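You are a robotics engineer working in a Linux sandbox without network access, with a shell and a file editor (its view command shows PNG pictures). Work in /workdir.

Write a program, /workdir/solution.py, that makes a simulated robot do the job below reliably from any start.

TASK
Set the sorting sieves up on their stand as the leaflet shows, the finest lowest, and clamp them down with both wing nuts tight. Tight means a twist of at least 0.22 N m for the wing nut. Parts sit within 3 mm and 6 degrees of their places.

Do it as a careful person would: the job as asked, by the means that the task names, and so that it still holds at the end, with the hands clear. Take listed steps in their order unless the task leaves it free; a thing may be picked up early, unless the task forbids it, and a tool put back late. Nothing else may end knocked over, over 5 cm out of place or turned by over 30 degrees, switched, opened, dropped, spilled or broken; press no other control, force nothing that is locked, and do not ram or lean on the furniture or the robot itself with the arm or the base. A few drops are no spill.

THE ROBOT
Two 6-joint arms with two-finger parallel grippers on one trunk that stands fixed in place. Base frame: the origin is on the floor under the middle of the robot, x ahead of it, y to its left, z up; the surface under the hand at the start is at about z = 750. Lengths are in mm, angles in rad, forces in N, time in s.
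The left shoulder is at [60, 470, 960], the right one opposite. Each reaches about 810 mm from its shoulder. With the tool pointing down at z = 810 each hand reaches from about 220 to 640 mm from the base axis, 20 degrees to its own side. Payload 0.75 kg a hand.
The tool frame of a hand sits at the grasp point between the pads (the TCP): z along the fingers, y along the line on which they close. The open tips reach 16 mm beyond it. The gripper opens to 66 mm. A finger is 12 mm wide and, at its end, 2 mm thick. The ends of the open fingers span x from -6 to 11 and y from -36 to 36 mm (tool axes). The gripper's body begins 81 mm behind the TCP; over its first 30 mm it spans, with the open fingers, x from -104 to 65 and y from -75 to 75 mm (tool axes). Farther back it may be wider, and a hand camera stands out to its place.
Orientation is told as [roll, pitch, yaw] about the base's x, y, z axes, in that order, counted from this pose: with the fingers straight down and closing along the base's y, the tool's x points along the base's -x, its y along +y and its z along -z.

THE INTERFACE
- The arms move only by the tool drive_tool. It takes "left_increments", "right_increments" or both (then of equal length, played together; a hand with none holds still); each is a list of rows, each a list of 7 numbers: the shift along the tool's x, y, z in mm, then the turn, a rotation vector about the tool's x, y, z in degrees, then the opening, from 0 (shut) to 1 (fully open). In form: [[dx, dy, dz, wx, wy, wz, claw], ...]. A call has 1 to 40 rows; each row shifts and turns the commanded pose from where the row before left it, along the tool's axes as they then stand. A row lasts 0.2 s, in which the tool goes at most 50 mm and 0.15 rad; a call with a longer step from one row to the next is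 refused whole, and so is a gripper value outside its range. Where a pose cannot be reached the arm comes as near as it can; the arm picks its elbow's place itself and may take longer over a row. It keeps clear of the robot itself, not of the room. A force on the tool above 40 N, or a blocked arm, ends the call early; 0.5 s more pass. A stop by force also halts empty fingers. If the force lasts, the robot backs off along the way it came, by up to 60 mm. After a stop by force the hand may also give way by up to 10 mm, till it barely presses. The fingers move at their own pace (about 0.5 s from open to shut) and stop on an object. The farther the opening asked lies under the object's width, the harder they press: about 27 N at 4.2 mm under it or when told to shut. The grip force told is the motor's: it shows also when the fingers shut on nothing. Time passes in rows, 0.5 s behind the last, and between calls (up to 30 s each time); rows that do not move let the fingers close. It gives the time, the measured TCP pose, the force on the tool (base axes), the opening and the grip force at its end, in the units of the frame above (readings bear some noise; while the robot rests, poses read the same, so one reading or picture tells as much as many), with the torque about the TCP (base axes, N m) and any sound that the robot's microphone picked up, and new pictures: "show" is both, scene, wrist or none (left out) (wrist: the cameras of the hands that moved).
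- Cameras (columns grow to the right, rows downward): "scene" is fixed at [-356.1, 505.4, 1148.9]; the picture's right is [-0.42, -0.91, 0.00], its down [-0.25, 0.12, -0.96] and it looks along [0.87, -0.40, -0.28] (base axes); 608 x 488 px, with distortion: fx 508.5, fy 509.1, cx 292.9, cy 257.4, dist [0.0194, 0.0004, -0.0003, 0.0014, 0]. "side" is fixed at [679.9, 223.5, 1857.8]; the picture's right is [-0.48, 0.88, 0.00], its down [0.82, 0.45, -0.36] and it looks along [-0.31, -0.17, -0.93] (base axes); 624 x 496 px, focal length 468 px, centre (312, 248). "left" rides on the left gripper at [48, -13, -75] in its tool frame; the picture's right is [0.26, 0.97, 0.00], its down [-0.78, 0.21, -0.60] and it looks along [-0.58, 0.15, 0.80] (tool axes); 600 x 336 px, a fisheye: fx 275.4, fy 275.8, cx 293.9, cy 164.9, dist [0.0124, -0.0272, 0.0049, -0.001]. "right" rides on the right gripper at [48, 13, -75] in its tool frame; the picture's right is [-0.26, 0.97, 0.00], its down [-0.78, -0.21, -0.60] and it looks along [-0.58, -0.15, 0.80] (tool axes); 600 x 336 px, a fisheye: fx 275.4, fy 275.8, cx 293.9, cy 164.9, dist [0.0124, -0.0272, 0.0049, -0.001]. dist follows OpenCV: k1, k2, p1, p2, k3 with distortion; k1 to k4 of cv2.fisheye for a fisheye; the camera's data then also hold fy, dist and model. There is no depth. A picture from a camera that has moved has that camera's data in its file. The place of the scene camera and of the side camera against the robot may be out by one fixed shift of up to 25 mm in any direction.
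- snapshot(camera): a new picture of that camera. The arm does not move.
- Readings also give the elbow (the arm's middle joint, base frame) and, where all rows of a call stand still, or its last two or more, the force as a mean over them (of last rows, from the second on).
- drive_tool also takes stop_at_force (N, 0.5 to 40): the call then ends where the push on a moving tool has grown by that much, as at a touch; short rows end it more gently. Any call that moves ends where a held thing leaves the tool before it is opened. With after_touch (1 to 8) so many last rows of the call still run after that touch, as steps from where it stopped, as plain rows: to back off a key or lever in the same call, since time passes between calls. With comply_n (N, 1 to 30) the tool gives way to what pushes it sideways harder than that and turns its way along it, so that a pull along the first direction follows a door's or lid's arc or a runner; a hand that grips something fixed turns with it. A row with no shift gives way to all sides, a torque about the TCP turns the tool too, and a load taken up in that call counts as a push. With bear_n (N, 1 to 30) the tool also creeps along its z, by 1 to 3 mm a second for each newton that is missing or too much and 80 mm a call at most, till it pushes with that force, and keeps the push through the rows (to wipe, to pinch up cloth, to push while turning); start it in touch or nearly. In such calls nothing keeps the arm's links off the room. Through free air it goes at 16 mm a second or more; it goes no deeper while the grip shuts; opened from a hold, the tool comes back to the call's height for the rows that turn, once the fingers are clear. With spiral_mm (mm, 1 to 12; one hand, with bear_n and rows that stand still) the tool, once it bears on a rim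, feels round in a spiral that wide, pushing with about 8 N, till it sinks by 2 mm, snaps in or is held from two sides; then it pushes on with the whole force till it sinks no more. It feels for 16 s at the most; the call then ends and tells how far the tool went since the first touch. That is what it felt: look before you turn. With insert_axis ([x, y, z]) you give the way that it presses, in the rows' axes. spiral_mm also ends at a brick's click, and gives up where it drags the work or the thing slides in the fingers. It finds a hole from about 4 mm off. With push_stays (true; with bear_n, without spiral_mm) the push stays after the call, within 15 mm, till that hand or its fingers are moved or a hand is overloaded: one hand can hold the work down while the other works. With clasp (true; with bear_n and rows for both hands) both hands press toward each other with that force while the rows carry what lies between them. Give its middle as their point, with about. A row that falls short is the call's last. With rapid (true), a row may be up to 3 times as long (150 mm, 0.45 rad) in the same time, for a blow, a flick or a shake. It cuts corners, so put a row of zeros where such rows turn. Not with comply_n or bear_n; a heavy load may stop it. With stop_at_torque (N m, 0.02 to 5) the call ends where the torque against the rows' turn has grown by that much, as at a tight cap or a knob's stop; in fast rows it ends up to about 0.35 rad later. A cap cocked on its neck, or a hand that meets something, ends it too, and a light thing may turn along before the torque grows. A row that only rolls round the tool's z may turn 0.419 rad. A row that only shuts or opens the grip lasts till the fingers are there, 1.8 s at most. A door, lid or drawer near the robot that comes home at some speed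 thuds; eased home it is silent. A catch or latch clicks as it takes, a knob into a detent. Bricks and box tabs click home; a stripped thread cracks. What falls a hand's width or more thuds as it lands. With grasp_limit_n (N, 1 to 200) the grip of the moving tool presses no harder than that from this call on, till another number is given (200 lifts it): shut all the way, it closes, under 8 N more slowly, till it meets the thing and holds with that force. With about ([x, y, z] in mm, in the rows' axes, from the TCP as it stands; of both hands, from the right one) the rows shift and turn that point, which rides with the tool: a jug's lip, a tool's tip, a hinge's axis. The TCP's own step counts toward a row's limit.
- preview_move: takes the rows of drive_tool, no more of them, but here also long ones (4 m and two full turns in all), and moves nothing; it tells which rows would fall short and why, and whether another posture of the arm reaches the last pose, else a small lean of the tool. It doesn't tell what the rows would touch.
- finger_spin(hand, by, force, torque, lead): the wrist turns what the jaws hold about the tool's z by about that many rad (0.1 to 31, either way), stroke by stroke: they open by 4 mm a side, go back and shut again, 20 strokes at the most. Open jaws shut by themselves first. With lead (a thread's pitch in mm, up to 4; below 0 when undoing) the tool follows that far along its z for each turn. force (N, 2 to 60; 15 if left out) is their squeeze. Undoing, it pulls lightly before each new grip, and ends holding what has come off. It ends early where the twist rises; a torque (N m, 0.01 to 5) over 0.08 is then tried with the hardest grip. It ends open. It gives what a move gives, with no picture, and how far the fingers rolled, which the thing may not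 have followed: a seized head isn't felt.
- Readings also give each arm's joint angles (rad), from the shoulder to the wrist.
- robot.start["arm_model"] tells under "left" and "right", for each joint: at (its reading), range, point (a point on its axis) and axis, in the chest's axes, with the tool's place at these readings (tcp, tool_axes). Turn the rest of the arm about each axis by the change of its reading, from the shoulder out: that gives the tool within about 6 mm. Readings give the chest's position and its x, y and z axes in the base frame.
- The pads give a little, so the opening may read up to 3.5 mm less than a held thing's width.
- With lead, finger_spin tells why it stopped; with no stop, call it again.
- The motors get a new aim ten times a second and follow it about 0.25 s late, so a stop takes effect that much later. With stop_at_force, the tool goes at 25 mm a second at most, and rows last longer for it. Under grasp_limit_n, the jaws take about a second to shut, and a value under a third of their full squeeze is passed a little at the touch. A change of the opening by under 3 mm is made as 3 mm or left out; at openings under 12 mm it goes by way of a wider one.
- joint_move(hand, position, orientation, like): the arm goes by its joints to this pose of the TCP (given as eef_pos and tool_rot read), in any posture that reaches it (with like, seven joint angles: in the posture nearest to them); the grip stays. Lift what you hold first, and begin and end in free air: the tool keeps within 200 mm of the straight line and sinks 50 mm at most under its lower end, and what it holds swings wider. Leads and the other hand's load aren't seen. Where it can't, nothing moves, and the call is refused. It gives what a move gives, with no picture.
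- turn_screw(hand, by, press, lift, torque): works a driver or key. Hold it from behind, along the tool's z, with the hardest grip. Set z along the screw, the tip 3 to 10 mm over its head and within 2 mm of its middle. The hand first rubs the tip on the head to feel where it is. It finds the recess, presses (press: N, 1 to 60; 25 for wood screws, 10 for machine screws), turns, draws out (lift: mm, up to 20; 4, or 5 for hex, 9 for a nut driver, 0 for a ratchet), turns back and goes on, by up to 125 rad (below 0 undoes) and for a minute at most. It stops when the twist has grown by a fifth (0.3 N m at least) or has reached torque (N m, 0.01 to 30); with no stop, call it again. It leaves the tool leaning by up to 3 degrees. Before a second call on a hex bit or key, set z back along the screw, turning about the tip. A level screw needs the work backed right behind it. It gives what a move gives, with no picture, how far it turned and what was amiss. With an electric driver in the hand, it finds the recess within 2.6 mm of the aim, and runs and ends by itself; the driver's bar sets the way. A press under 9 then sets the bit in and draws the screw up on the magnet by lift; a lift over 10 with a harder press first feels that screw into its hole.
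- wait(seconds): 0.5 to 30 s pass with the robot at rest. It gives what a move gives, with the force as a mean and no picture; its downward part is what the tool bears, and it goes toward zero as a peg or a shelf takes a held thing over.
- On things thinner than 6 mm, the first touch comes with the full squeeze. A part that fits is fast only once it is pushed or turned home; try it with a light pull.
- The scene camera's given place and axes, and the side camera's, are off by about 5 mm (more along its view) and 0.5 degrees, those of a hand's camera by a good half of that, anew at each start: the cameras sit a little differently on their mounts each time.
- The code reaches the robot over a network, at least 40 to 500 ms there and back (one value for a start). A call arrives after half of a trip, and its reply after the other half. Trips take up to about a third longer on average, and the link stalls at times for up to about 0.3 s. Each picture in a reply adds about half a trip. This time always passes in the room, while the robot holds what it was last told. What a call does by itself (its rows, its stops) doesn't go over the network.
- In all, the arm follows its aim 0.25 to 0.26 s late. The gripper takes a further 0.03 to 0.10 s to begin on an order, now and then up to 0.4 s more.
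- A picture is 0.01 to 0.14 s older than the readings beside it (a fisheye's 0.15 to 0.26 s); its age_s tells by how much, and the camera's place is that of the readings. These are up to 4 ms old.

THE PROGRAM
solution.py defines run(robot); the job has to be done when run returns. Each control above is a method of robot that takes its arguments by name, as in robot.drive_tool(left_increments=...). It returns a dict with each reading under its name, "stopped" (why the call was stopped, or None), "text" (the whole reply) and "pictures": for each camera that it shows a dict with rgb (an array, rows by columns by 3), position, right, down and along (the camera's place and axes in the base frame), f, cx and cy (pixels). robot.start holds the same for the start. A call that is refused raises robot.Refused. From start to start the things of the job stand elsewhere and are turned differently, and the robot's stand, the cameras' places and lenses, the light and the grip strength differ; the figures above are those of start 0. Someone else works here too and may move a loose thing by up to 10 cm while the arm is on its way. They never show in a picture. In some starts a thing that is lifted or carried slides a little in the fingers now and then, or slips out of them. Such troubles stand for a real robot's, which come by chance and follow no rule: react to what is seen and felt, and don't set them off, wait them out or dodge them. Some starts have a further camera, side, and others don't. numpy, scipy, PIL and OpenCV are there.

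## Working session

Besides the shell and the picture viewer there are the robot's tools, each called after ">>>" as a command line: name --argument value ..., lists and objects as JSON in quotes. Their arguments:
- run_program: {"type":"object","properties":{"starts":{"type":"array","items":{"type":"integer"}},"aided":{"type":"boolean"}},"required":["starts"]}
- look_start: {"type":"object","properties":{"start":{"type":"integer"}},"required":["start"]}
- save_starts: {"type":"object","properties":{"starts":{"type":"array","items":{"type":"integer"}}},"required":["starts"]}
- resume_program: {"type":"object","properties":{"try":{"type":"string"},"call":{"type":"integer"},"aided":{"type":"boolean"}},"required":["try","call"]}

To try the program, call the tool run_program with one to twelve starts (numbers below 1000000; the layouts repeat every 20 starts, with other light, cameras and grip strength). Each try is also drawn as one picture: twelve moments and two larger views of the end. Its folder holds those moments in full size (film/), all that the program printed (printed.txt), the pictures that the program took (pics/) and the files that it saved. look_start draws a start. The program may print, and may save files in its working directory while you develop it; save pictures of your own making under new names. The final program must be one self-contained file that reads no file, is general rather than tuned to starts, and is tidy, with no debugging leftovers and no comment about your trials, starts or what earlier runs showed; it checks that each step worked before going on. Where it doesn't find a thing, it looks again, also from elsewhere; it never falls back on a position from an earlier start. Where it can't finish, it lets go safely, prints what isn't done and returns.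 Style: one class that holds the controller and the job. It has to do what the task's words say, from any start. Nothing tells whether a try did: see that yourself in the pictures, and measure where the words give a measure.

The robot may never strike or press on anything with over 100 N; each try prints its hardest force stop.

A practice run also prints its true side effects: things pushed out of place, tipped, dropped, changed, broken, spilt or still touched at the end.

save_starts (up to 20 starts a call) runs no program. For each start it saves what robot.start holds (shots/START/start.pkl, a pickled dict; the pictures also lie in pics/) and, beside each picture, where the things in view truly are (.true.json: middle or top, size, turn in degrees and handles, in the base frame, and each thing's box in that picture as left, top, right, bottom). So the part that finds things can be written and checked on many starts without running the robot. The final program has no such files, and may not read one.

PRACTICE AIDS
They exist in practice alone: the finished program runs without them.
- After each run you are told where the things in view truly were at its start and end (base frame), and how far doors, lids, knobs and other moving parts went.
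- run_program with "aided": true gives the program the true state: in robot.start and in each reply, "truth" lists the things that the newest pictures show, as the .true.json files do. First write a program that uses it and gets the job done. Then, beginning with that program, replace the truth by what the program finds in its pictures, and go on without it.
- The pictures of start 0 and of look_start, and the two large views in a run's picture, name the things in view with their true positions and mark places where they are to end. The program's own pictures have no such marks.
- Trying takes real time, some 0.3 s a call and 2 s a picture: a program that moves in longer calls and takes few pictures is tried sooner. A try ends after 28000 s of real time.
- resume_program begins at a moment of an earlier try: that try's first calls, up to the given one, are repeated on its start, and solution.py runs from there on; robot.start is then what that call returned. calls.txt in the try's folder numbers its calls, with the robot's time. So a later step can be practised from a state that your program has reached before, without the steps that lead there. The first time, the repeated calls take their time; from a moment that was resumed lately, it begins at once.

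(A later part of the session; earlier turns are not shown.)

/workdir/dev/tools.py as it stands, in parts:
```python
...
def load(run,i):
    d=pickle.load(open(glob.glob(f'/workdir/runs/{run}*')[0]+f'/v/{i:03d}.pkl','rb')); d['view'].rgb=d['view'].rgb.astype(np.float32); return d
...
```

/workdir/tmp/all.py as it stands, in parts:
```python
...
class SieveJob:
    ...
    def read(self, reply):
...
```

```bash
cd /workdir; cat src/f_core.py src/g_move.py src/h_find.py
```

```text
# ---------------------------------------------------------------- the controller

class Setback(Exception):
    """A step did not work out."""


class SieveJob:
    """Drives both arms, keeps track of the things and does the job."""

    def __init__(self, robot):
        self.robot = robot
        self.things = []
        self.arms = {hand: Record(
            claw=1.0, held=None, mount=MOUNT[hand], wood=USUAL_WOOD, last_seen=None,
            lag={way: -way * FRICTION_LAG for way in (1, -1)}, aim=None,
            errors=np.zeros(24), cov=np.diag(ARM_ERRORS ** 2)) for hand in HANDS}
        self.read(robot.start)

    # ------------------------------------------------------------ where the hands are

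    def read(self, reply):
        self.reply = reply
        for hand, arm in self.arms.items():
            R = Rotation.from_euler('xyz', reply[hand + '_tool_rot']).as_matrix() @ hand_axes(0.0)
            arm.read = pose(R, reply[hand + '_eef_pos'])
            arm.q = joints_at(hand, arm.read)
            arm.opening = reply[hand + '_grip_width']
            arm.force = np.array(reply.get(hand + '_mean force', reply[hand + '_ft_force']))
            arm.moment = np.array(reply[hand + '_moment'])

    def camera(self, hand, q=None):
        """The true pose of a hand's camera at these joint readings."""
        arm = self.arms[hand]
        foot, joints, mount, rest = arm.errors.reshape(4, 6)
        shoulder = pose(p=SHOULDER[hand])
        T = nudged(shoulder, foot) @ inverse(shoulder) @ tool_pose(hand, (arm.q if q is None else q) + joints)
        return nudged(T @ MOUNT[hand] @ nudged(pose(), mount), rest)

    def tool(self, hand, q=None):
        return self.camera(hand, q) @ inverse(self.arms[hand].mount)

    def solids(self, hand):
        return hand_solids(hand, self.tool(hand), self.arms[hand].opening)

    def joints_for(self, hand, T):
        """The joint readings at which the tool truly has the pose T."""
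        arm = self.arms[hand]
        foot, joints, mount, rest = arm.errors.reshape(4, 6)
        shoulder = pose(p=SHOULDER[hand])
        flange = nudged(T @ arm.mount, -rest) @ inverse(MOUNT[hand] @ nudged(pose(), mount))
        return joints_at(hand, shoulder @ inverse(nudged(shoulder, foot)) @ flange) - joints

    # ------------------------------------------------------------ looking

    def picture(self, hand):
        arm, shot = self.arms[hand], self.robot.snapshot(camera=hand)['pictures'][hand]
        view = arm.view = new_view(shot, self.camera(hand), arm.wood)
        view.hand = hand
        for parts, grown in ((self.solids(hand)[:2], 0.8), (self.solids(OTHER[hand]), 3.0)):
            view.hands += [(pieces, inverse(view.T) @ T, grown) for pieces, T in parts]
        return view

    def find_fingers(self, hand, views):
        """Find how the camera sits on the hand from pictures that show the fingers wide open."""
        blend = Record(**vars(views[0]))
        blend.rgb, blend.T, blend.hands = np.mean([view.rgb for view in views], axis=0), MOUNT[hand], []
        fingers = [Record(pieces=pieces, T=T) for pieces, T in hand_solids(hand, pose(), FULL_OPENING)[:2]]
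        pairs = [(blend, Record(pieces=one.pieces[:1], T=one.T)) for one in fingers]
        self.arms[hand].mount = fit_pose(blend, spread(3, 0.003), pairs, fingers, 4).T

    def camera_doubt(self, hand):
        """How the camera's pose depends on the arm's errors, and its covariance."""
        arm, T = self.arms[hand], self.camera(hand)
        if arm.last_seen is not None:
            kept = np.r_[np.ones(18), np.full(6, math.exp(-0.03 - norm(arm.q - arm.last_seen) / 0.5))]
            arm.errors *= kept
            arm.cov = arm.cov * np.outer(kept, kept) + np.diag((1 - kept ** 2) * ARM_ERRORS ** 2)
        arm.last_seen = arm.q
        H = np.hstack([lever(T[:3, 3] - SHOULDER[hand]), jacobian(hand, arm.q + arm.errors[6:12], T[:3, 3]),
                       block_diag(T[:3, :3], T[:3, :3]), np.eye(6)])
        return H, H @ arm.cov @ H.T

    def calibrate(self, view, H, before, after):
        """Learn the arm's errors from where a picture was truly taken."""
        arm = self.arms[view.hand]
        gain = arm.cov @ H.T @ np.linalg.inv(before)
        for _ in range(3):
            arm.errors += gain @ gap(self.camera(view.hand), view.T)
        arm.cov -= gain @ (before - after) @ gain.T

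    def note_wood(self, view):
        grid = ground_grid(self.board.T, np.arange(-100, 101, 10), np.arange(-305, 306, 10), BOARD_TOP).reshape(-1, 3)
        seen = grid[in_sight(view, grid, self.things[1:])]
        if len(seen) > 60:
            view.wood = self.arms[view.hand].wood = np.median(sample(view, project(view, seen)[None])[0], axis=0)

    def track_stand(self, view, cov, drift):
        """See where the stand, which is loose on the board, has got to."""
        movers, pairs = [view, self.stand], [(view, self.board), (view, self.stand)]
        priors, doubt = [view.T, self.stand.T], spread((drift, drift, 0.01), (1e-5, 1e-5, drift / 70))
        if fit_pose(self.stand, doubt, pairs[1:], self.things, 2).share > 0.4:
            refine_poses(movers, priors, block_diag(cov, doubt), pairs, self.things)
            priors[1] = upright(np.r_[self.stand.T[:2, 3], BOARD_TOP], heading(self.stand.T[:3, 0]))
        view.T, self.stand.T = priors

    def look(self, hand, drift=0.0, view=None):
        """Take a picture and find where it was taken from the board and the stand, which may have drifted."""
        H, cov = self.camera_doubt(hand)
        view = view or self.picture(hand)
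        self.note_wood(view)
        if drift:
            self.track_stand(view, cov, drift)
        searches = 4 if np.trace(cov[3:, 3:]) > 0.015 ** 2 else 1
        view.fit = fit_pose(view, cov, [(view, thing) for thing in self.things[:2]], self.things, searches)
        if view.fit.share > 0.55 and view.fit.count > 25 * searches:
            self.calibrate(view, H, cov, view.fit.cov)
        view.T = self.camera(hand)
        return view

    # ------------------------------------------------------------ moving

    def take_over(self, hand):
        """Make the commanded pose known, at the start or after a stop, by setting it where the arm is."""
        arm = self.arms[hand]
        arm.aim = tool_pose(hand, arm.q - sag(hand, arm.q) - (arm.lag[1] + arm.lag[-1]) / 2)
        angles = Rotation.from_matrix(arm.aim[:3, :3] @ hand_axes(0.0)).as_euler('xyz')
        try:
            self.read(self.robot.joint_move(hand=hand, position=arm.aim[:3, 3].tolist(), orientation=angles.tolist()))
        except self.robot.Refused:
            arm.aim = arm.read

    def play(self, hand, aims, **options):
        """Send the commanded pose through these poses; gives why it stopped early, if it did."""
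        arm, rows = self.arms[hand], []
        for aim in aims:
            for step in row_steps(arm.aim, aim):
                move = inverse(arm.aim) @ step
                shift, degrees = move[:3, 3].round(1), (turn_vector(move[:3, :3]) / DEG).round(2)
                arm.aim = arm.aim @ pose(turn(degrees * DEG), shift)  # the robot rounds its rows like this
                rows.append(np.r_[shift, degrees, arm.claw].tolist())
        for first in range(0, len(rows), 40):
            self.read(self.robot.drive_tool(**{hand + '_increments': rows[first:first + 40]}, **options))
            stopped = self.reply['stopped']
            if stopped:
                for one in HANDS:
                    self.take_over(one)
                if 'stop_at_torque' not in options:
                    raise Setback(f'the {hand} arm was stopped: {stopped}')
                return stopped
        return None

    def follow(self, hand, path, learn=True, **options):
        """Go through these joint readings, each joint's aim leading by what its friction holds back."""
        arm, aims, way = self.arms[hand], [], np.zeros(6)
        if min(map(joint_room, path)) < min(joint_room(arm.q), 0) - 0.04:
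            raise Setback(f'the {hand} arm does not reach that far')
        for before, q in zip([arm.q] + path, path):
            way = np.where(np.abs(q - before) > 1e-5, np.sign(q - before), way)
            lag = (arm.lag[1] * (1 + way) + arm.lag[-1] * (1 - way)) / 2
            aims.append(tool_pose(hand, q - sag(hand, q) - lag))
        if len(aims) == 1 and norm(gap(arm.aim, aims[0])[:3]) < LEAST_STEP:
            aims.insert(0, shifted(aims[0], 2 * LEAST_STEP * Z))
        stopped = self.play(hand, aims, **options)
        if learn and not stopped:
            miss = np.clip(arm.q - path[-1], -0.02, 0.02)
            for sign in (1, -1):
                rate = np.r_[0.4 * (way == sign)[:3] + 0.1 * (way == -sign)[:3], [0.2] * 3]
                usual = -sign * FRICTION_LAG
                arm.lag[sign] = np.clip(arm.lag[sign] + rate * miss, usual - 0.012, usual + 0.012)
        return stopped

    def glide(self, hand, T, pace=30.0, **options):
        """Go straight to a tool pose, easing in and out; pace is in mm a row."""
        start = self.tool(hand)
        twist = gap(start, T)
        length = max(norm(twist[:3]), 280 * norm(twist[3:]))
        path = [self.joints_for(hand, nudged(start, twist * share)) for share in eased(length, pace)]
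        return self.follow(hand, path, **options)

    def settle(self, hand, T, point=FINGERTIP, slack=(0.6, 1.2, 0.02), tries=5):
        """Bring a point of the hand to where the pose T puts it, moving as few joints as will do.

        slack is what may remain of the error sideways, in height and in turn."""
        arm = self.arms[hand]
        scale = 1 / np.repeat(slack, (2, 1, 3))
        for attempt in range(tries + 1):
            here = self.tool(hand) @ pose(p=point)
            error = gap(here, T @ pose(p=point)) * scale
            if max(norm(error[:2]), abs(error[2]), norm(error[3:])) < 1:
                return True
            if attempt < tries:
                self.follow(hand, [arm.q + fewest_joints(jacobian(hand, arm.q, here[:3, 3]) * scale[:, None], error)])
        return False

    def fingers(self, hand, opening, **options):
        arm = self.arms[hand]
        arm.claw = float(np.clip(opening / FULL_OPENING, 0, 1))
        self.play(hand, [arm.aim], **options)


    # ------------------------------------------------------------ finding ways

    def arm_extent(self, hand, q, opening=None):
        """The room that an arm takes: fingers, palm, links, and what it holds."""
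        arm, T = self.arms[hand], self.tool(hand, q)
        *fingers, palm = hand_solids(hand, T, arm.opening if opening is None else opening)
        joints = chain(hand, q + arm.errors[6:12])[1]
        held = [(arm.held.pieces, T @ arm.grip)] if arm.held and opening is None else []
        return np.vstack([extent(fingers + held), extent([palm], 5), span(joints[1:3], 45), span(joints[2:4], 42)])

    def room_extent(self, without=()):
        """The room that the things take; the table and the board come first."""
        things = [(thing.pieces, thing.T) for thing in self.things[1:] if not any(thing is one for one in without)]
        return extent([(GROUND + SURROUNDINGS, self.board.T), (PLATFORM, pose())] + things)

    def effort(self, hand, T, opening, room):
        """How awkward it is to come to the tool pose T and work there."""
        if not within_reach(hand, T):
            return math.inf
        total = 0.0
        for there in (T, backed_off(T)):
            q = self.joints_for(hand, there)
            total += strain(q) / 2
            if total == math.inf:
                break
            arm = self.arm_extent(hand, q, opening)
            free = min(clearance(arm, room[2:]), clearance(arm[6:], room[:2]))
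            total += math.exp(-free / 6) if free > 0.5 else math.inf
        return total

    def route(self, hand, goal, room):
        """A clear way to a posture, as the postures along it, or None."""
        def free(q):
            return clearance(self.arm_extent(hand, q), room)

        def is_clear(a, b):
            key = a.tobytes() + b.tobytes()
            if key not in checked:
                steps = np.random.default_rng(0).permutation(np.linspace(a, b, 2 + int(stride(a, b) / 22)))
                checked[key] = all(free(q) > min(14, *(0.7 * there - 1 + 0.07 * stride(q, end) for end, there in ends))
                                   for q in steps)
            return checked[key]

        start, checked = self.arms[hand].q, {}
        ends = [(start, min(free(start), 1.5 * free(start))), (goal, max(free(goal), 0))]
        ways = [[start, a, b, goal] for a, b in itertools.product(stopovers(hand, start), stopovers(hand, goal))]
        ways.sort(key=lambda way: sum(map(stride, way, way[1:])))
        return next((way for way in ways if all(is_clear(way[k], way[k + 1]) for k in (2, 0, 1))), None)

    def travel(self, hand, T, pace=44.0):
        """Go to a tool pose round all obstacles; the other arm makes way if it has to."""
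        goal, other, held = self.joints_for(hand, T), OTHER[hand], [self.arms[hand].held]
        for last in (False, True):
            beside = self.arm_extent(other, self.arms[other].q) + np.float32([[-8], [8]])
            way = self.route(hand, goal, np.vstack([self.room_extent(held), beside]))
            if way:
                self.follow(hand, paced(way, pace))
                return
            if last or T is REST[hand]:
                raise Setback(f'no clear way for the {hand} arm')
            self.travel(other, REST[other])

    def best_move(self, part, goals):
        """The easiest way for one hand to take a part to one of the (pose, dislike) goals, or None."""
        room, best = self.room_extent([part]), Record(effort=math.inf)
        starts = [(T, 0.0) for T in alike(part)]
        for hand, (grasp, total, width) in itertools.product(HANDS, sorted(grasps(part), key=lambda one: one[1])):
            chosen = []
            for poses in (starts, goals):
                if total < best.effort:
                    efforts = [dislike + self.effort(hand, T @ grasp, OPENING[part.kind], room)
                               if total + dislike < best.effort else math.inf for T, dislike in poses]
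                    total += min(efforts)
                    chosen.append(poses[int(np.argmin(efforts))][0])
            if total < best.effort:
                best = Record(effort=total, hand=hand, grasp=grasp, width=width, start=chosen[0], goal=chosen[1])
        return best if best.effort < math.inf else None

    def free_spots(self, part, near):
        """Free spots on the board, well apart, the nearest first."""
        radius = max(norm(corner) for piece in part.pieces for corner in piece.corners)
        room, found = self.room_extent([part])[2:], []
        grid = ground_grid(self.board.T, *(np.arange(radius + 25 - half, half - radius - 25, 15) for half in BOARD_HALF),
                           BOARD_TOP + 5).reshape(-1, 3)
        for spot in sorted(grid, key=lambda spot: norm((spot - near)[:2])):
            if all(norm(spot - other) > 55 for other in found) and clearance(span(spot[None], radius), room) > 35:
                found.append(spot)
        return found[:6]

    def relay_move(self, part):
        """A move to another spot of the board that makes the part easier to take on from there."""
        if is_lying(part.T):
            spots = self.free_spots(part, 0.7 * part.T[:3, 3] + 0.3 * BETWEEN_HANDS)
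            choices = [parking_poses(part, spot, np.arange(-32, 33, 8) * DEG) for spot in spots[:3]]
            choices += [[(T, 3 * (1 + T[0, 2])) for T, _ in parking_poses(part, spot, (-90 * DEG, 90 * DEG))] for spot in spots]
        else:
            choices = [parking_poses(part, spot, [0.0]) for spot in self.free_spots(part, BETWEEN_HANDS)]
        for goals in choices:
            move = self.best_move(part, goals)
            if move:
                return move
        raise Setback(f'no way to take the {part.name}')

    def best_post(self, hand, part, goal, worker_poses):
        """The tool pose from which a hand best watches the other one bring a part to the goal."""
        arm, worker = self.arms[hand], OTHER[hand]
        room = np.vstack([self.room_extent([part]), extent([(part.pieces, shifted(goal, up * Z)) for up in (0, 30)], 18)]
                         + [self.arm_extent(worker, self.joints_for(worker, T), OPENING[part.kind])
                            + np.float32([[-20], [20]]) for T in worker_poses])
        placed = Record(pieces=part.pieces, T=shifted(goal, 8 * Z))
        target = carry(placed.T, 5 * Z)
        worker_eye = unit(carry(worker_poses[0], MOUNT[worker][:3, 3]) - target)
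        blocking = [Record(pieces=pieces, T=T) for pieces, T in hand_solids(worker, shifted(worker_poses[0], 8 * Z), 20)]
        blocking += [thing for thing in self.things if thing is not part]
        marks = np.vstack([carry(placed.T, piece.edges[::4, 0]) for piece in part.pieces])
        plate = carry(self.stand.T, STAND[0].edges[::6, 0] + 12 * Z)
        options = []
        for toward, lean, roll, distance in itertools.product(
                np.arange(-10, 131, 20) * -SIDE[hand] * DEG, np.arange(15, 91, 15) * DEG,
                np.arange(-135, 181, 45) * DEG, (160, 200, 250)):
            R = hand_axes(toward + roll, lean, toward)
            sight = R @ unit(np.array([-0.42, 0.1 * SIDE[hand], 0.9]))
            T = pose(R, target - distance * sight - R @ arm.mount[:3, 3])
            if 0.2 < -sight[2] < 0.8 and within_reach(hand, T):
                q = self.joints_for(hand, T)
                options.append((strain(q) + distance / 150 + 3 * (sight[2] + 0.4) ** 2 + (sight @ worker_eye) ** 4
                                + stride(q, arm.q) / 2000, q, T))
        best, view = (math.inf, None), Record(**vars(arm.view))
        view.hands = view.hands[:2]
        for cost, q, T in sorted(options, key=lambda option: option[0]):
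            if cost >= best[0]:
                break
            if clearance(self.arm_extent(hand, q, FULL_OPENING), room) > 12:
                view.T = self.camera(hand, q)
                cost += 2 * (1 - in_sight(view, marks, blocking).mean()) + 1 - in_sight(view, plate, blocking).mean()
                best = min(best, (cost, T), key=lambda option: option[0])
        if best[1] is None:
            raise Setback(f'no place to watch from for the {hand} hand')
        return best[1]

    # ------------------------------------------------------------ finding the things

    def lay_out(self, views, height, step, rate):
        """A grid over the work area at a height, the sum of the views' ratings on it, and how many saw it."""
        grid = ground_grid(self.board.T, np.arange(-250, 251, step), np.arange(-510, 511, step), BOARD_TOP + height)
        values, weights = np.zeros((2, *grid.shape[:2]))
        for view in views:
            rgb, seen = overhead(view, grid, self.things[1:])
            values += seen * rate(rgb, view.wood)
            weights += seen
        return grid, values, weights

    def is_open(self, grid):
        """Which points of a grid lie on the open part of the table."""
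        local = carry(inverse(self.board.T), grid)
        local[..., 2] = 1
        outside = [(local @ piece.planes[:, :3].T + piece.planes[:, 3]).max(-1) > 0 for piece in SURROUNDINGS]
        return np.all(outside, axis=0) & (grid[..., 0] > TABLE_EDGE)

    def find_board(self, views):
        """The board is the bright oblong on the dark table."""
        grid, values, weights = self.lay_out(views, 0, 5, lambda rgb, wood: np.minimum(rgb[..., 0] / 120, 1))
        self.board.T = upright(grid[next(peaks(outline_score(values, weights, BOARD[0], 0.0, 5), 1, 1))])

    def likely_poses(self, thing, views):
        """Level poses at which the views show a thing's paint in its shape."""
        piece = thing.pieces[0]
        grid, values, weights = self.lay_out(views, piece.corners[:, 2].max() - 3, 4,
                                             lambda rgb, wood: looks_like(piece.paint, rgb, wood))
        yaws = [0.0] if piece.radius else np.arange(-90, 90, 10) * DEG
        scores = np.array([outline_score(values, weights, piece, yaw, 4) for yaw in yaws]) * self.is_open(grid)
        for cell in peaks(scores.max(0), 4, 10):
            yield upright(np.r_[grid[cell][:2], BOARD_TOP], heading(self.board.T[:3, 0]) + yaws[scores.argmax(0)[cell]])

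    def fit_resting(self, thing, T, views):
        """Fit a thing that rests near a pose, level or leaning on something."""
        pairs, thing.T = [(view, thing) for view in views], T
        fit = fit_pose(thing, doubt_at_rest(thing, 4), pairs, self.things, 1)
        if fit.share < 0.62 and thing is not self.stand:
            thing.T = T
            leaning = fit_pose(thing, doubt_in_hand(thing, 5), pairs, self.things, 2)
            if leaning.share > fit.share + 0.05:
                return leaning
        return fit

    def find(self, thing, views, guesses=()):
        """Find a thing in the views, at one of the guessed poses or anywhere; tells whether it did."""
        self.things = [one for one in self.things if one is not thing]
        poses, fits = list(guesses) + list(self.likely_poses(thing, views)), []
        self.things.insert(1 if thing is self.stand else len(self.things), thing)
        for T in poses:
            fits.append(self.fit_resting(thing, T, views))
            if belief(fits[-1]) > 0.55:
                break
        best = max(fits, key=belief)
        thing.T = best.T
        return belief(best) > 0.42

    def nut_spots(self, views):
        """Spots at which something small lies that is none of the known things, the likeliest first."""
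        grid, values, weights = self.lay_out(views, 5, 2, oddness)
        near, far = (cv2.GaussianBlur(values, (0, 0), blur) / (cv2.GaussianBlur(weights, (0, 0), blur) + 0.5) for blur in (3, 10))
        score = (near - 1.5 * far) * self.is_open(grid)
        room = extent([(thing.pieces, thing.T) for thing in self.things[1:]])
        return [grid[cell] for cell in peaks(score, 30, 13) if clearance(span(grid[cell][None]), room) > 9]

    def ground_at(self, spot):
        return BOARD_TOP if (np.abs(carry(inverse(self.board.T), spot)[:2]) < BOARD_HALF).all() else TABLE_TOP
```

```bash
cd /workdir; cat src/i_job.py src/k_clamp.py
```

```text
    # ------------------------------------------------------------ fetching a part

    def find_nut(self, nut, spot, ground, views):
        """Try each way a nut can rest near a spot, in the first of the views, and fit the best ones."""
        tried = []
        for nut.T in resting_nuts(spot, ground):
            tried.append((slide_into_place(views[0], nut, self.things, 6), nut.T))
        fits = []
        for _, nut.T in sorted(tried, key=lambda one: -one[0])[:6]:
            fits.append(fit_pose(nut, doubt_at_rest(nut, 1.5), [(view, nut) for view in views], self.things, 0))
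        best = max(fits, key=belief)
        nut.T = best.T
        return best

    def confirm(self, hand, part, doubt):
        """Look whether a part still rests where it was, and just where."""
        before = part.T
        fit = fit_pose(part, doubt_at_rest(part, doubt), [(self.look(hand), part)], self.things, 2)
        if fit.share < 0.4:
            part.T = before
            raise Setback(f'the {part.name} is no longer where it was')

    def check_grip(self, hand, part):
        arm = self.arms[hand]
        if arm.opening < 0.6 or abs(arm.opening - arm.width) > 5:
            raise Setback(f'the {hand} hand has no hold of the {part.name}')

    def pick(self, part, move):
        hand, arm, part.T = move.hand, self.arms[move.hand], move.start
        arm.claw, arm.width = 1.0, move.width
        self.travel(hand, backed_off(part.T @ move.grasp))
        self.confirm(hand, part, 3)
        arm.claw = OPENING[part.kind] / FULL_OPENING
        self.glide(hand, backed_off(part.T @ move.grasp, 9 if part.kind == 'nut' else 22), 15)
        self.confirm(hand, part, 1)
        T = part.T @ move.grasp
        self.settle(hand, backed_off(T, 5), slack=(1.2, 1.5, 0.04), tries=2)
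        self.steer(hand, pose(p=FINGERTIP), T @ pose(p=FINGERTIP), [2.5, 1, 0, 0], learn=False)
        self.fingers(hand, 0, grasp_limit_n=10 if is_lying(part.T) else 200)
        self.check_grip(hand, part)
        arm.held, arm.grip = part, inverse(self.tool(hand)) @ part.T
        arm.grip[1, 3] = inverse(move.grasp)[1, 3]
        self.glide(hand, shifted(T, 32 * Z), 15)
        self.check_grip(hand, part)

    def release(self, hand):
        """Take the load off the arm, open the fingers and draw them back."""
        arm = self.arms[hand]
        part, arm.held = arm.held, None
        self.follow(hand, [arm.q], learn=False)
        part.T = self.tool(hand) @ arm.grip
        self.fingers(hand, OPENING[part.kind])
        self.glide(hand, backed_off(self.tool(hand)))

    def set_down(self, hand, T):
        """Put the held part on the board, with the tool turned as at T and over it."""
        arm = self.arms[hand]
        self.travel(hand, shifted(T, 25 * Z))
        self.measure(hand, [hand], 2.5)
        T = shifted(T, (BOARD_TOP - lowest(arm.held.pieces, T @ arm.grip)) * Z)
        self.glide(hand, shifted(T, 6 * Z), 15)
        self.steer(hand, arm.grip, T @ arm.grip, [3, 1, -0.5, -1], learn=False)
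        self.release(hand)

    # ------------------------------------------------------------ putting a part in its place

    def refit(self, part, doubt, views):
        """Fit a part that may be tilted to the views, and then the views and the part together."""
        prior, doubt = part.T, doubt_in_hand(part, doubt)
        fit = fit_pose(part, doubt, [(view, part) for view in views], self.things, 3)
        refine_poses([part] + views, [prior] + [view.T for view in views], block_diag(doubt, *[spread(1, 0.004)] * len(views)),
                     list(itertools.product(views, [self.board, self.stand, part])), self.things)
        return fit

    def measure(self, hand, watchers, doubt):
        """See with these hands' cameras how the held part sits in the fingers."""
        arm = self.arms[hand]
        part = arm.held
        self.check_grip(hand, part)
        part.T = prior = self.tool(hand) @ arm.grip
        views = [self.look(one) for one in watchers]
        for wider in (doubt, 8):
            part.T = prior
            if self.refit(part, wider, views).share > 0.5:
                break
        arm.grip = inverse(self.tool(hand)) @ part.T

    def steer(self, hand, grip, T, heights, learn=True):
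        """Bring a frame of the hand to these heights over T; gives the height that it got to.

        The waist and the elbow, which stick and slip, stay still."""
        arm, nimble = self.arms[hand], [1, 3, 4, 5]
        here = self.tool(hand) @ grip
        keyed = arm.held and arm.held.kind == 'yoke'
        scale = 1 / np.array([0.3, 0.3, 0.3, 0.03, 0.03, 0.005 if keyed else 0.1])
        J = jacobian(hand, arm.q, here[:3, 3])[:, nimble] * scale[:, None]
        path = np.tile(arm.q, (len(heights), 1))
        for q, height in zip(path, heights):
            q[nimble] += np.linalg.lstsq(J, gap(here, shifted(T, height * Z)) * scale, rcond=None)[0]
        self.follow(hand, list(path), learn=learn)
        return gap(T, self.tool(hand) @ grip)[2]

    def insert(self, hand, goal, post):
        """Lower the held part into its seat; where it lands on the rim, lift it and try again."""
        arm, mouth = self.arms[hand], self.arms[hand].held.mouth
        entry = shifted(goal, self.stand.T[:3, :3] @ self.stack_offset) if arm.held.kind in ROUND else goal
        self.travel(hand, shifted(goal, (mouth + 12) * Z) @ inverse(arm.grip))
        if norm(gap(self.tool(OTHER[hand]), post)[:3]) > 20:
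            self.travel(OTHER[hand], post)
        self.measure(hand, HANDS, 3.5)
        self.glide(hand, shifted(entry, (mouth + 6) * Z) @ inverse(arm.grip))
        for attempt in range(10):
            if attempt % 2 == 0:
                self.measure(hand, HANDS, 1.2)
            self.steer(hand, arm.grip, entry, mouth + np.array([6, 6, 4, 2.5, 2.5]))
            height = self.steer(hand, arm.grip, entry, mouth + np.arange(1.5, -4, -1), learn=False)
            if height < mouth - 2:
                height = self.steer(hand, arm.grip, goal, np.linspace(mouth - 4, -1.5, 3 + int(mouth / 4)), learn=False)
                self.measure(hand, HANDS, 1.5)
                if standing_proud(arm.held, goal) < arm.held.slack:
                    return self.release(hand)
            self.steer(hand, arm.grip, entry, np.linspace(height + 2, mouth + 6, 3 + int(mouth / 4)))
        raise Setback(f'the {arm.held.name} does not go into its place')

    def seats(self, part):
        """The poses in which a part may go onto the stand, each with how little it is liked."""
        sides = [side for side in (-1, 1) if side not in self.nuts] if part.kind == 'nut' else [0]
        return [(T, 0.0) for side in sides for T in turned_about(
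            self.stand.T @ pose(p=(0, side * ROD_OFFSET, part.height)), 2 if part.kind == 'yoke' else 24)]

    def accept(self, part, goal, watcher):
        """Check that a part has stayed in its seat, and count it to the stand from now on."""
        seat = inverse(self.stand.T) @ goal
        views = [self.look(watcher, drift=2), self.look(OTHER[watcher])]
        part.T = self.stand.T @ seat
        fit = self.refit(part, 2, views)
        local = inverse(self.stand.T) @ part.T
        offset = (local[:3, 3] - seat[:3, 3]) * [1, 1, 0]
        if fit.share < 0.4 or norm(offset) > 2.8 or standing_proud(part, self.stand.T @ seat) > 2.2:
            raise Setback(f'the {part.name} does not sit in its place')
        if part.kind == 'nut':
            part.side, part.turned = int(np.sign(seat[1, 3])), 0.0
            self.nuts[part.side] = part
        else:
            self.stack_offset = offset
            seated = upright(seat[:3, 3] + offset, heading(local[:3, 0]))
            self.stand.pieces = self.stand.pieces + [moved(piece, seated) for piece in part.pieces]
            self.things = [thing for thing in self.things if thing is not part]

    def advance(self, part):
        """Take a part one move nearer to its seat; tells whether it is there."""
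        move = None if is_lying(part.T) else self.best_move(part, self.seats(part))
        if not move:
            move = self.relay_move(part)
            self.pick(part, move)
            self.set_down(move.hand, move.goal @ move.grasp)
            if part.kind == 'nut':
                self.find_nut(part, carry(part.T, NUT_MIDDLE), BOARD_TOP, [self.look(move.hand)])
            return False
        watcher, T = OTHER[move.hand], move.goal @ move.grasp
        post = self.best_post(watcher, part, move.goal, [T, backed_off(T), move.start @ move.grasp])
        self.arms[watcher].claw = 1.0
        self.travel(watcher, post)
        self.look(watcher)
        self.pick(part, move)
        self.insert(move.hand, move.goal, post)
        self.accept(part, move.goal, watcher)
        return True

    # ------------------------------------------------------------ turning the nuts

    def place_nut(self, nut, yaw):
        """Note a nut's pose on its rod from how far it has been turned."""
        nut.T = upright(carry(self.stand.T, (0, nut.side * ROD_OFFSET, nut.height - PITCH * nut.turned / math.tau)), yaw)

    def turning_posture(self, nut):
        """The hand that stands most upright over a nut, and its joint readings there."""
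        for lean, hand in itertools.product(np.arange(6, 40) * DEG, HANDS):
            R = hand_axes(heading(nut.T[:3, 3] - SHOULDER[hand]), lean)
            q = self.joints_for(hand, pose(R, carry(nut.T, PINS_OUT * Z) - R @ PINS))
            if q[2] > 0.6 and joint_room(q) > 0.03:
                return hand, q
        raise Setback('no hand reaches the wing nut')

    def brace(self, hand, sweep):
        """Set the shut fingers on the stand's plate, clear of the room that the other hand sweeps."""
        room, options = np.vstack([self.room_extent(), sweep]), []
        for side, swing, lean in itertools.product((-1, 1), np.arange(-30, 31, 15) * DEG, np.arange(20, 61, 8) * DEG):
            spot = carry(self.stand.T, (-36, 44 * side, PLATE_HEIGHT + 6))
            T = tips_at(spot, hand_axes(heading(spot - SHOULDER[hand]) + swing, lean))
            options.append((self.effort(hand, T, 0, room) + lean ** 2 + swing ** 2, T))
        effort, T = min(options, key=lambda option: option[0])
        if effort == math.inf:
            raise Setback('no way to hold the stand down')
        self.arms[hand].claw = 0.5
        self.travel(hand, backed_off(T))
        self.look(hand)
        self.fingers(hand, 0)
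        self.glide(hand, T, 15)
        self.glide(hand, shifted(T, -7 * Z), 15, learn=False)
        self.press(hand)

    def press(self, hand):
        q = self.arms[hand].q
        step = jacobian(hand, q, carry(self.tool(hand), FINGERTIP))[2] * -BRACE_FORCE / JOINT_STIFFNESS
        self.follow(hand, list(np.linspace(q, q + step, 7)[1:]), learn=False)

    def with_pins_at(self, hand, q, point, joints):
        """The posture q, changed in these joints alone so that the point lies between the fingers."""
        q = q.copy()
        for _ in range(2):
            here = carry(self.tool(hand, q), PINS)
            q[joints] += np.linalg.lstsq(jacobian(hand, q, here)[:3, joints], point - here, rcond=None)[0]
        return q

    def pins_to(self, hand, nut, heights, learn=False):
        """Move the fingers along a nut's axis; gives where they got to from its foot."""
        q = self.arms[hand].q
        self.follow(hand, [self.with_pins_at(hand, q, carry(nut.T, height * Z), [1, 3, 4]) for height in heights], learn)
        return carry(self.tool(hand), PINS) - nut.T[:3, 3]

    def torque(self, hand):
        return -self.arms[hand].moment @ self.tool(hand)[:3, 2]

    def roll(self, hand, to, limit):
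        """Roll the hand about the line midway between its fingers; tells whether it got there."""
        q, point = self.arms[hand].q, carry(self.tool(hand), PINS)
        path = [self.with_pins_at(hand, np.r_[q[:5], angle], point, [3, 4])
                for angle in np.linspace(q[5], to, 2 + int(abs(to - q[5]) / 0.14))[1:]]
        if self.follow(hand, path, learn=False, stop_at_torque=limit):
            self.press(OTHER[hand])
            return False
        return True

    def hover(self, hand, nut, ahead=0.0):
        """Hold the fingers over both sides of the wings, if those are that far ahead, with room to roll on."""
        arm, wings = self.arms[hand], compass(heading(nut.T[:3, 0]) - ahead)
        angle = min(np.arange(-2.7, 0.45, 0.03), key=lambda a: abs(self.tool(hand, np.r_[arm.q[:5], a])[:3, 1] @ wings))
        if abs(angle - arm.q[5]) > 0.2:
            self.play(hand, [arm.aim @ upright((0, 0, 0), (angle - arm.q[5]) * share) for share in (0.5, 1)])
        for _ in range(3):
            if norm((carry(self.tool(hand), PINS) - nut.T[:3, 3])[:2]) > 1.3:
                self.pins_to(hand, nut, [PINS_OUT - 3] * 2, learn=True)

    def see_wings(self, hand, nut, rolled=0.0):
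        """Look how far the nut has followed the hand, which has rolled so far."""
        pushed = max(rolled - FREE_PLAY, 0)
        self.hover(hand, nut, pushed)
        view, before, fits = self.look(hand, drift=1.5), heading(nut.T[:3, 0]), []
        for yaw in np.arange(0, 180, 12) * DEG:
            self.place_nut(nut, yaw)
            fits.append(fit_pose(nut, spread(0.4, (0.005, 0.005, 0.15)), [(view, nut)], self.things, 0))
        best = max(fits, key=belief)
        self.place_nut(nut, before)
        if belief(best) < 0.35:
            raise Setback('the wing nut is not to be seen on its rod')
        nut.turned += pushed - 70 * DEG + wrap(before - heading(best.T[:3, 0]) - pushed + 70 * DEG, math.pi)
        self.place_nut(nut, heading(best.T[:3, 0]))

    def enter(self, hand, nut):
        """Lower the fingers on both sides of the nut's hub; gives the hand's roll there."""
        for _ in range(6):
            self.hover(hand, nut)
            off = self.pins_to(hand, nut, PINS_IN + np.array([11, 6, 2.5, 0, 0]))
            if norm(off[:2]) < 2.3 and off[2] < PINS_IN + 3:
                return self.arms[hand].q[5]
            self.leave(hand, nut, 0.0)
        raise Setback('the fingers do not get down beside the wing nut')

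    def leave(self, hand, nut, rolled):
        self.arms[hand].claw = RUNNING_OPENING / FULL_OPENING
        self.pins_to(hand, nut, np.linspace(PINS_IN + 4, PINS_OUT, 4))
        self.see_wings(hand, nut, rolled)

    def attend_to(self, nut):
        """Bring one hand over a nut and hold the stand down with the other; gives the first."""
        self.clear_hands()
        self.place_nut(nut, heading(nut.T[:3, 0]))
        hand, q = self.turning_posture(nut)
        self.travel(hand, shifted(self.tool(hand, q), 6 * Z))
        self.fingers(hand, RUNNING_OPENING, grasp_limit_n=200)
        self.look(hand, drift=1.5)
        self.brace(OTHER[hand], np.vstack([self.arm_extent(hand, np.r_[q[:5], a]) for a in np.arange(-2.8, 2.9, 0.4)]))
        self.place_nut(nut, heading(nut.T[:3, 0]))
        T = self.tool(hand, q)
        self.settle(hand, shifted(T, carry(nut.T, PINS_OUT * Z) - carry(T, PINS)), slack=(1.5, 3, 0.02), tries=3)
        self.see_wings(hand, nut)
        return hand

    def run_down(self, hand, nut):
        """Turn a nut down its rod, stroke by stroke, till it is about to bear on the yoke."""
        for _ in range(45):
            left = SNUG_TURNS * math.tau - nut.turned
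            if left < 0.2:
                return
            start = self.enter(hand, nut)
            free = self.roll(hand, min(start + FREE_PLAY + min(left, LONGEST_STROKE), LAST_ROLL), 0.25)
            nut.drags.append(self.torque(hand))
            self.leave(hand, nut, self.arms[hand].q[5] - start)
            if not free and left < math.tau:
                return
        raise Setback('the wing nut does not run down its rod')

    def tighten(self, hand, nut):
        """Turn a nut on in small steps till the torque shows that it is tight."""
        arm, drag = self.arms[hand], np.median(nut.drags)
        for _ in range(10):
            start, torques = self.enter(hand, nut), [0.0]
            self.fingers(hand, TIGHTENING_OPENING)
            for angle in np.arange(start + FREE_PLAY - 0.1, min(start + FREE_PLAY + 2, LAST_ROLL), 0.1):
                free = self.roll(hand, angle, 1.0)
                torques.append(self.torque(hand) - drag)
                if min(torques[-2:]) > TIGHT or not free or norm((carry(self.tool(hand), PINS) - nut.T[:3, 3])[:2]) > 4.5:
                    break
            rolled = arm.q[5] - start
            self.roll(hand, arm.q[5] - 0.5, 1.0)
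            self.leave(hand, nut, rolled + 0.1)
            if min(torques[-2:]) > TIGHT:
                return
        raise Setback('the wing nut does not come tight')

    def screw(self, nut, tight):
        hand = self.attend_to(nut)
        self.run_down(hand, nut)
        if tight:
            self.tighten(hand, nut)
```

```bash
cd /workdir; cat dev/lib.py dev/harness.py dev/tools.py dev/build.sh dev/e19.py tmp/t_find.py
```

```text
import os
os.environ['OMP_NUM_THREADS']=os.environ['OPENBLAS_NUM_THREADS']='1'
import glob,sys,pickle,time,json
open('/workdir/tmp/all.py','w').write(''.join(open(_f).read() for _f in sorted(glob.glob('/workdir/src/*.py'))))
exec(compile(open('/workdir/tmp/all.py').read(),'/workdir/tmp/all.py','exec'))
exec(compile(open('/workdir/dev/tools.py').read(),'/workdir/dev/tools.py','exec'))
class Counted:
    def __init__(s, robot, n=0):
        s._r=robot; s.n=n; s.start=robot.start; s.Refused=robot.Refused; s.truth=robot.start.get('truth'); s.last=robot.start
    def __getattr__(s, k):
        f=getattr(s._r,k)
        def g(**kw):
            s.n+=1; r=f(**kw); s.last=r
            if r.get('truth'): s.truth=r['truth']
            for key in r:
                if 'sound' in key or 'heard' in key: print('   SOUND',key,r[key])
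            return r
        return g
class DevMixin:
    nview=0
    def keep(s, view, tag=''):
        s.nview+=1; import os; os.makedirs('v',exist_ok=True)
        v=Record(**vars(view)); v.rgb=np.clip(view.rgb,0,255).astype(np.uint8)
        pickle.dump(dict(view=v,things=s.things,arms=s.arms,truth=s.robot.truth,tools={h:s.tool(h) for h in HANDS},tag=tag,call=s.robot.n),open(f'v/{s.nview:03d}.pkl','wb'))
    def look(s, hand, *a, **k):
        T0=s.camera(hand); v=super().look(hand,*a,**k); s.keep(v,sys._getframe(1).f_code.co_name)
        print(f'   look#{s.nview} c{s.robot.n} t{s.reply["t"]:.0f} {hand} {sys._getframe(1).f_code.co_name} {v.fit.share:.2f}/{v.fit.count}',(gap(T0,v.T)*MM).round(1))
        return v
    def follow(s, hand, path, *a, **k):
        arm=s.arms[hand]; q0,aim0,t0=arm.q,joints_at(hand,arm.aim),s.reply['t']; r=super().follow(hand,path,*a,**k)
        pickle.dump(dict(hand=hand,q0=q0,aim0=aim0,path=np.array(path),q=arm.q,aim=joints_at(hand,arm.aim),stopped=r,who=sys._getframe(1).f_code.co_name,learn=k.get('learn',True),force=arm.force,moment=arm.moment,t=s.reply['t'],t0=t0,held=arm.held and arm.held.name,call=s.robot.n),open('follow.pkl','ab'))
        return r
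    def checkpoint(s, name):
        d={k:v for k,v in vars(s).items() if k!='robot'}; pickle.dump((s.robot.n,d),open(f'ck_{name}.pkl','wb')); print('CHECKPOINT',name,s.robot.n)
    def restore(s, path):
        s.robot.n,d=pickle.load(open(path,'rb')); vars(s).update(d)
        if '/015_' in path or '/009_' in path:
            for a in s.arms.values(): a.lag={way: -way * FRICTION_LAG for way in (1, -1)}
        if not hasattr(s,'nuts'):
            s.nuts={}; s.stack_offset=np.zeros(3); K={p.name:p for p in kit()}
            for p in s.things[2:]: vars(p).update(vars(K[p.name]))
            for p in s.anchors[2:]:
                L=inverse(s.stand.T)@p.T
                if p.kind=='nut': s.nuts[int(np.sign(L[1,3]))]=p
                else:
                    s.stand.pieces=s.stand.pieces+[moved(x,upright([L[0,3],L[1,3],p.height],heading(L[:3,0]))) for x in p.pieces]; s.things=[t for t in s.things if t is not p]
    def near_true(s,p): return sorted(s.true(p.name),key=lambda t:norm(t[0]-p.T[:3,3]))[:1]
    def refit(s, thing, *a, **k):
        T0=thing.T; f=super().refit(thing,*a,**k); print('  refit',sys._getframe(1).f_code.co_name,(gap(T0,thing.T)*MM).round(1),f'{f.share:.2f}/{f.count}',thing.T[:3,3].round(1),tilt_of(thing.T),s.near_true(thing)); return f
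    def confirm(s, hand, part, doubt):
        T0=part.T; super().confirm(hand,part,doubt); print('  confirm',(gap(T0,part.T)*MM).round(1),'%.2f/%d'%agreement([(s.arms[hand].view,part)],s.things),s.near_true(part))
    def steer(s, hand, grip, T, heights, **k):
        r=super().steer(hand,grip,T,heights,**k); print('  steer',round(heights[-1],1),(gap(T,s.tool(hand)@grip)*MM).round(1),s.arms[hand].force.round()); return r
    def fingers(s, hand, *a, **k):
        super().fingers(hand,*a,**k); print('  fingers',a,s.arms[hand].opening,s.reply[hand+'_grasp_force'])
    def pick(s, part, move):
        print('PICK',part.name,move.hand,'eff %.2f'%move.effort,'lean',180-tilt_of(move.start@move.grasp),180-tilt_of(move.goal@move.grasp),'to',move.goal[:3,3].round(),tilt_of(move.goal)); super().pick(part,move); print('  picked',s.near_true(part))
    def find_nut(s, nut, *a):
        f=super().find_nut(nut,*a); print('  NUT %.2f/%d'%(f.share,f.count),carry(nut.T,NUT_MIDDLE).round(1),round(heading(nut.T[:3,0])/DEG),nut.T[2,:3],s.near_true(nut)); return f
    def true(s, name):
        return [([round(c) for c in t['centre']],round(t['yaw']),t['tilt'],[round(c) for c in t['foot_top_z']]) for t in s.robot.truth or [] if name in t['name']]
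    def tell(s, hand, tag=''):
        a=s.arms[hand]; print(tag,f't{s.reply["t"]:.0f}','tip',carry(s.tool(hand),FINGERTIP),'F',a.force.round(1),'M',a.moment,'w',a.opening,s.reply[hand+'_grasp_force'],'e',((a.q-joints_at(hand,a.aim))*1e3).round(),s.reply['stopped'] or '')
class DevJob(DevMixin, SieveJob): pass
KIND={'catch pan':'sieve','fine sieve':'sieve','medium sieve':'sieve','coarse sieve':'sieve','sieve lid':'lid','clamp yoke':'yoke','wing nut':'nut'}
def truth_start(robot):
    import os
    j=DevJob(Counted(robot)); j.things=true_things(int(os.getcwd().split('start')[-1])); j.board,j.stand=j.anchors=j.things[:2]
    K={p.name:p for p in kit()}; j.nuts={}; j.stack_offset=np.zeros(3)
    for p in j.things[2:]: vars(p).update(vars(K[p.name]))
    for h in HANDS: j.take_over(h)
    for h in HANDS:
        s=SIDE[h]; views=[]; b=j.board.T[:3,3]
        for p,R in (((310,s*170+b[1],1030),hand_axes(0,0)),((340,s*170+b[1],960),hand_axes(-s*70*DEG,15*DEG,-s*45*DEG)),((380,s*170+b[1],960),hand_axes(s*30*DEG,25*DEG,-s*50*DEG))):
            j.glide(h,pose(R,p)); views.append(j.look(h))
        j.find_fingers(h,views); print(gap(MOUNT[h],j.arms[h].mount)*MM)
    return j
import pickle, time, sys, copy, json, glob, traceback
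sys.path.insert(0,'/workdir/dev')
from mont import mont
np.set_printoptions(precision=2, suppress=True, linewidth=200)
cv2.setNumThreads(1)
MM=np.array([1,1,1,1e3,1e3,1e3])
def overlay(view, shown, things, s=2, crop=None):
    im=cv2.resize(np.ascontiguousarray(np.clip(view.rgb,0,255).astype(np.uint8)[:,:,::-1]),None,fx=s,fy=s,interpolation=cv2.INTER_CUBIC)
    for e in all_edges([(view,t) for t in shown],things):
        off,tr=nearest_edge(scan(e,4),1.2)
        for (u,v),o,t in zip(e.pixels,off,tr):
            cv2.circle(im,(int(((u+.5)*s-.5)*16),int(((v+.5)*s-.5)*16)),16,(0,255,0) if abs(o)<1.2 and t>.2 else (0,0,255),-1,cv2.LINE_AA,4)
    if crop is not None:
        p,r=crop; u,v=project(view,np.asarray(p,float)); im=cv2.getRectSubPix(im,(int(2*r*s),int(2*r*s)),(float(u*s),float(v*s)))
    return im
def from_truth(t):
    n=t['name']; c=np.array(t['centre']); low=t['foot_top_z'][0]; yaw=t['yaw']*DEG
    paints={'catch pan':'grey','fine sieve':'green','medium sieve':'yellow','coarse sieve':'blue'}
    if n in paints: p,a=sieve(paints[n]),0
    elif n=='sieve lid': p,a=LID,0
    elif n=='clamp yoke': p,a=YOKE,yaw+90*DEG
    elif n=='wing nut': p,a=NUT,yaw
    elif n=='sieve board': p,a,low=BOARD,yaw+90*DEG,759
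    elif n=='sieve stand': p,a=STAND,yaw+90*DEG
    else: return None
    return Record(name=n,pieces=p,T=pose(turn(a*Z),(c[0],c[1],low)),truth=t)
def truth_at(i):
    out=[]
    for f in glob.glob(f'/workdir/shots/{i%20}/pics/*.true.json'):
        for t in json.load(open(f))['things']:
            t=dict(t); t.pop('box',None)
            if t not in out: out.append(t)
    return out
def true_things(i):
    T=[x for x in map(from_truth,truth_at(i)) if x]
    return sorted(T,key=lambda t:{'sieve board':0,'sieve stand':1}.get(t.name,2))
def load(run,i):
    d=pickle.load(open(glob.glob(f'/workdir/runs/{run}*')[0]+f'/v/{i:03d}.pkl','rb')); d['view'].rgb=d['view'].rgb.astype(np.float32); return d
def elevation(v,p,half=(46,-12,48),s=6):
    """picture resampled on the upright plane through p facing the eye"""
    u=unit(np.cross(Z,v.T[:3,3]-p)); a=np.arange(-half[0],half[0],1/s); b=np.arange(half[2],half[1],-1/s)
    P=p+a[None,:,None]*u+b[:,None,None]*Z; px=project(v,P).astype(np.float32)
    return np.ascontiguousarray(np.clip(cv2.remap(v.rgb,px[...,0],px[...,1],cv2.INTER_CUBIC),0,255).astype(np.uint8)[:,:,::-1])
def follows(run):
    L=[]; f=open(glob.glob(f'/workdir/runs/{run}*')[0]+'/follow.pkl','rb')
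    while True:
        try: L.append(Record(**pickle.load(f)))
        except EOFError: return L
def offline(path):
    j=SieveJob.__new__(SieveJob); vars(j).update(pickle.load(open(path,'rb'))[1]); return j
def tilt_of(T): return round(math.acos(max(-1,min(1,T[2,2])))/DEG,1)
#!/bin/bash
# build.sh EXPERIMENT : dev build
cd /workdir
( echo "import os; os.environ['OMP_NUM_THREADS']=os.environ['OPENBLAS_NUM_THREADS']='1'"; cat src/*.py dev/tools.py dev/harness.py "$@" ) > solution.py; python3 -m py_compile solution.py
def run(robot):
  try:
    j=SieveJob(Counted(robot)); out=[]; import os
    b=true_things(int(os.getcwd().split('start')[-1]))[0].T[:3,3]
    for h in HANDS: j.take_over(h)
    for k in range(3):
        for h in HANDS:
            s=SIDE[h]; p,R=[((290,s*150,1050),hand_axes(s*15*DEG,-8*DEG,0)),((b[0]-100,s*180+b[1],965),hand_axes(-s*60*DEG,15*DEG,-s*45*DEG)),((b[0]-90,s*170+b[1],965),hand_axes(s*65*DEG,22*DEG,-s*60*DEG))][k]
            j.glide(h,pose(R,p))
        for h in HANDS:
            shot=robot.snapshot(camera=h); out.append((h,{k:v for k,v in j.reply.items() if k!='pictures'},shot['pictures'][h],shot.get('truth')))
    pickle.dump(out,open('survey.pkl','wb'))
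  except Exception: traceback.print_exc(file=sys.stdout)
  print(' '*3000)
exec(open('/workdir/dev/lib.py').read())
for s in eval(sys.argv[1]):
    t0=time.time(); d=pickle.load(open(f'/workdir/runs/032_start{s}/survey.pkl','rb')); cur={}
    j=SieveJob(Record(start=d[0][1],snapshot=lambda camera:{'pictures':cur})); tr=true_things(s)
    j.board=Record(name='board',kind='board',pieces=BOARD,T=upright((450,0,759))); j.stand=Record(name='stand',kind='stand',pieces=STAND); j.things=[j.board]
    def at(k):
        j.read(d[k][1]); cur.update({d[i][0]:d[i][2] for i in (k,k+1)})
    at(0); views=[j.picture(h) for h in HANDS]; j.find_board(views); off=j.board.T[:3,3]-tr[0].T[:3,3]
    views=[j.look(v.hand,view=v) for v in views]
    at(4); views+=[j.look(h) for h in HANDS]
    at(2); views+=[j.look(h) for h in HANDS]
    sh=lambda p:'%.2f'%agreement([(v,p) for v in views],j.things)[0]
    ok=j.find(j.stand,views); print(s,'board',off[:2],' '.join(f'{v.fit.share:.2f}/{v.fit.count}' for v in views),'stand',ok,(gap(tr[1].T,j.stand.T)*MM)[[0,1,5]].round(1)-np.r_[off[:2],0],sh(j.stand))
    out=[]
    for p in sorted(kit()[:6],key=lambda p:p.pieces[0].paint not in STRONG_PAINTS):
        ok=j.find(p,views); t=[t for t in tr if t.name==p.name][0].truth
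        out.append(f"{p.name[:4]}{'' if ok else '!!'} {norm(carry(p.T,t['size'][2]/2*Z)-off-t['centre']):.1f} {tilt_of(p.T):.0f}/{t['tilt']} {sh(p)}")
    sp=j.nut_spots(views); N=[np.array(t.truth['centre']) for t in tr if t.name=='wing nut']
    print('   ',' | '.join(out),'nuts',[min((round(norm((x-off-n)[:2])),k) for k,x in enumerate(sp)) for n in N],'%.0fs'%(time.time()-t0))
    pickle.dump((views,j.things),open(f'/workdir/tmp/find{s}.pkl','wb'))
```

```bash
cd /workdir; cat dev/mont.py; cat > tmp/v1.py <<'E'
exec(open('/workdir/dev/lib.py').read())
ims=[]
for s in eval(sys.argv[1]):
    d=pickle.load(open(f'/workdir/runs/032_start{s}/survey.pkl','rb'))
    ims+=[np.ascontiguousarray(np.asarray(d[k][2]['rgb'],np.uint8)[:,:,::-1]) for k in eval(sys.argv[2])]
rows=[np.hstack(ims[i:i+2]) for i in range(0,len(ims),2)]
cv2.imwrite('/workdir/tmp/m.png',np.vstack(rows))
E
python3 tmp/v1.py "[21]" "range(6)"
```

```text
import sys, pickle, cv2, numpy as np
def mont(ims, cols, out, scale=1.0):
    ims=[cv2.resize(i,None,fx=scale,fy=scale,interpolation=cv2.INTER_CUBIC if scale>1 else cv2.INTER_AREA) for i in ims]
    h=max(i.shape[0] for i in ims); w=max(i.shape[1] for i in ims)
    rows=(len(ims)+cols-1)//cols
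    M=np.zeros((rows*h,cols*w,3),np.uint8)
    for k,i in enumerate(ims): M[k//cols*h:k//cols*h+i.shape[0],k%cols*w:k%cols*w+i.shape[1]]=i
    cv2.imwrite(out,M)
if __name__=='__main__':
    log=pickle.load(open(sys.argv[1]+'/log.pkl','rb'))
    idx=eval(sys.argv[2]); cols=int(sys.argv[3]); sc=float(sys.argv[4])
    ims=[]
    for i in idx:
        if i>=len(log): continue
        im=np.ascontiguousarray(log[i]['pic']['rgb'][:,:,::-1])
        cv2.putText(im,f"{i} {log[i]['tag']}",(5,15),0,0.5,(0,255,255),1); ims.append(im)
    mont(ims,cols,'/workdir/tmp/m.png',sc)
```

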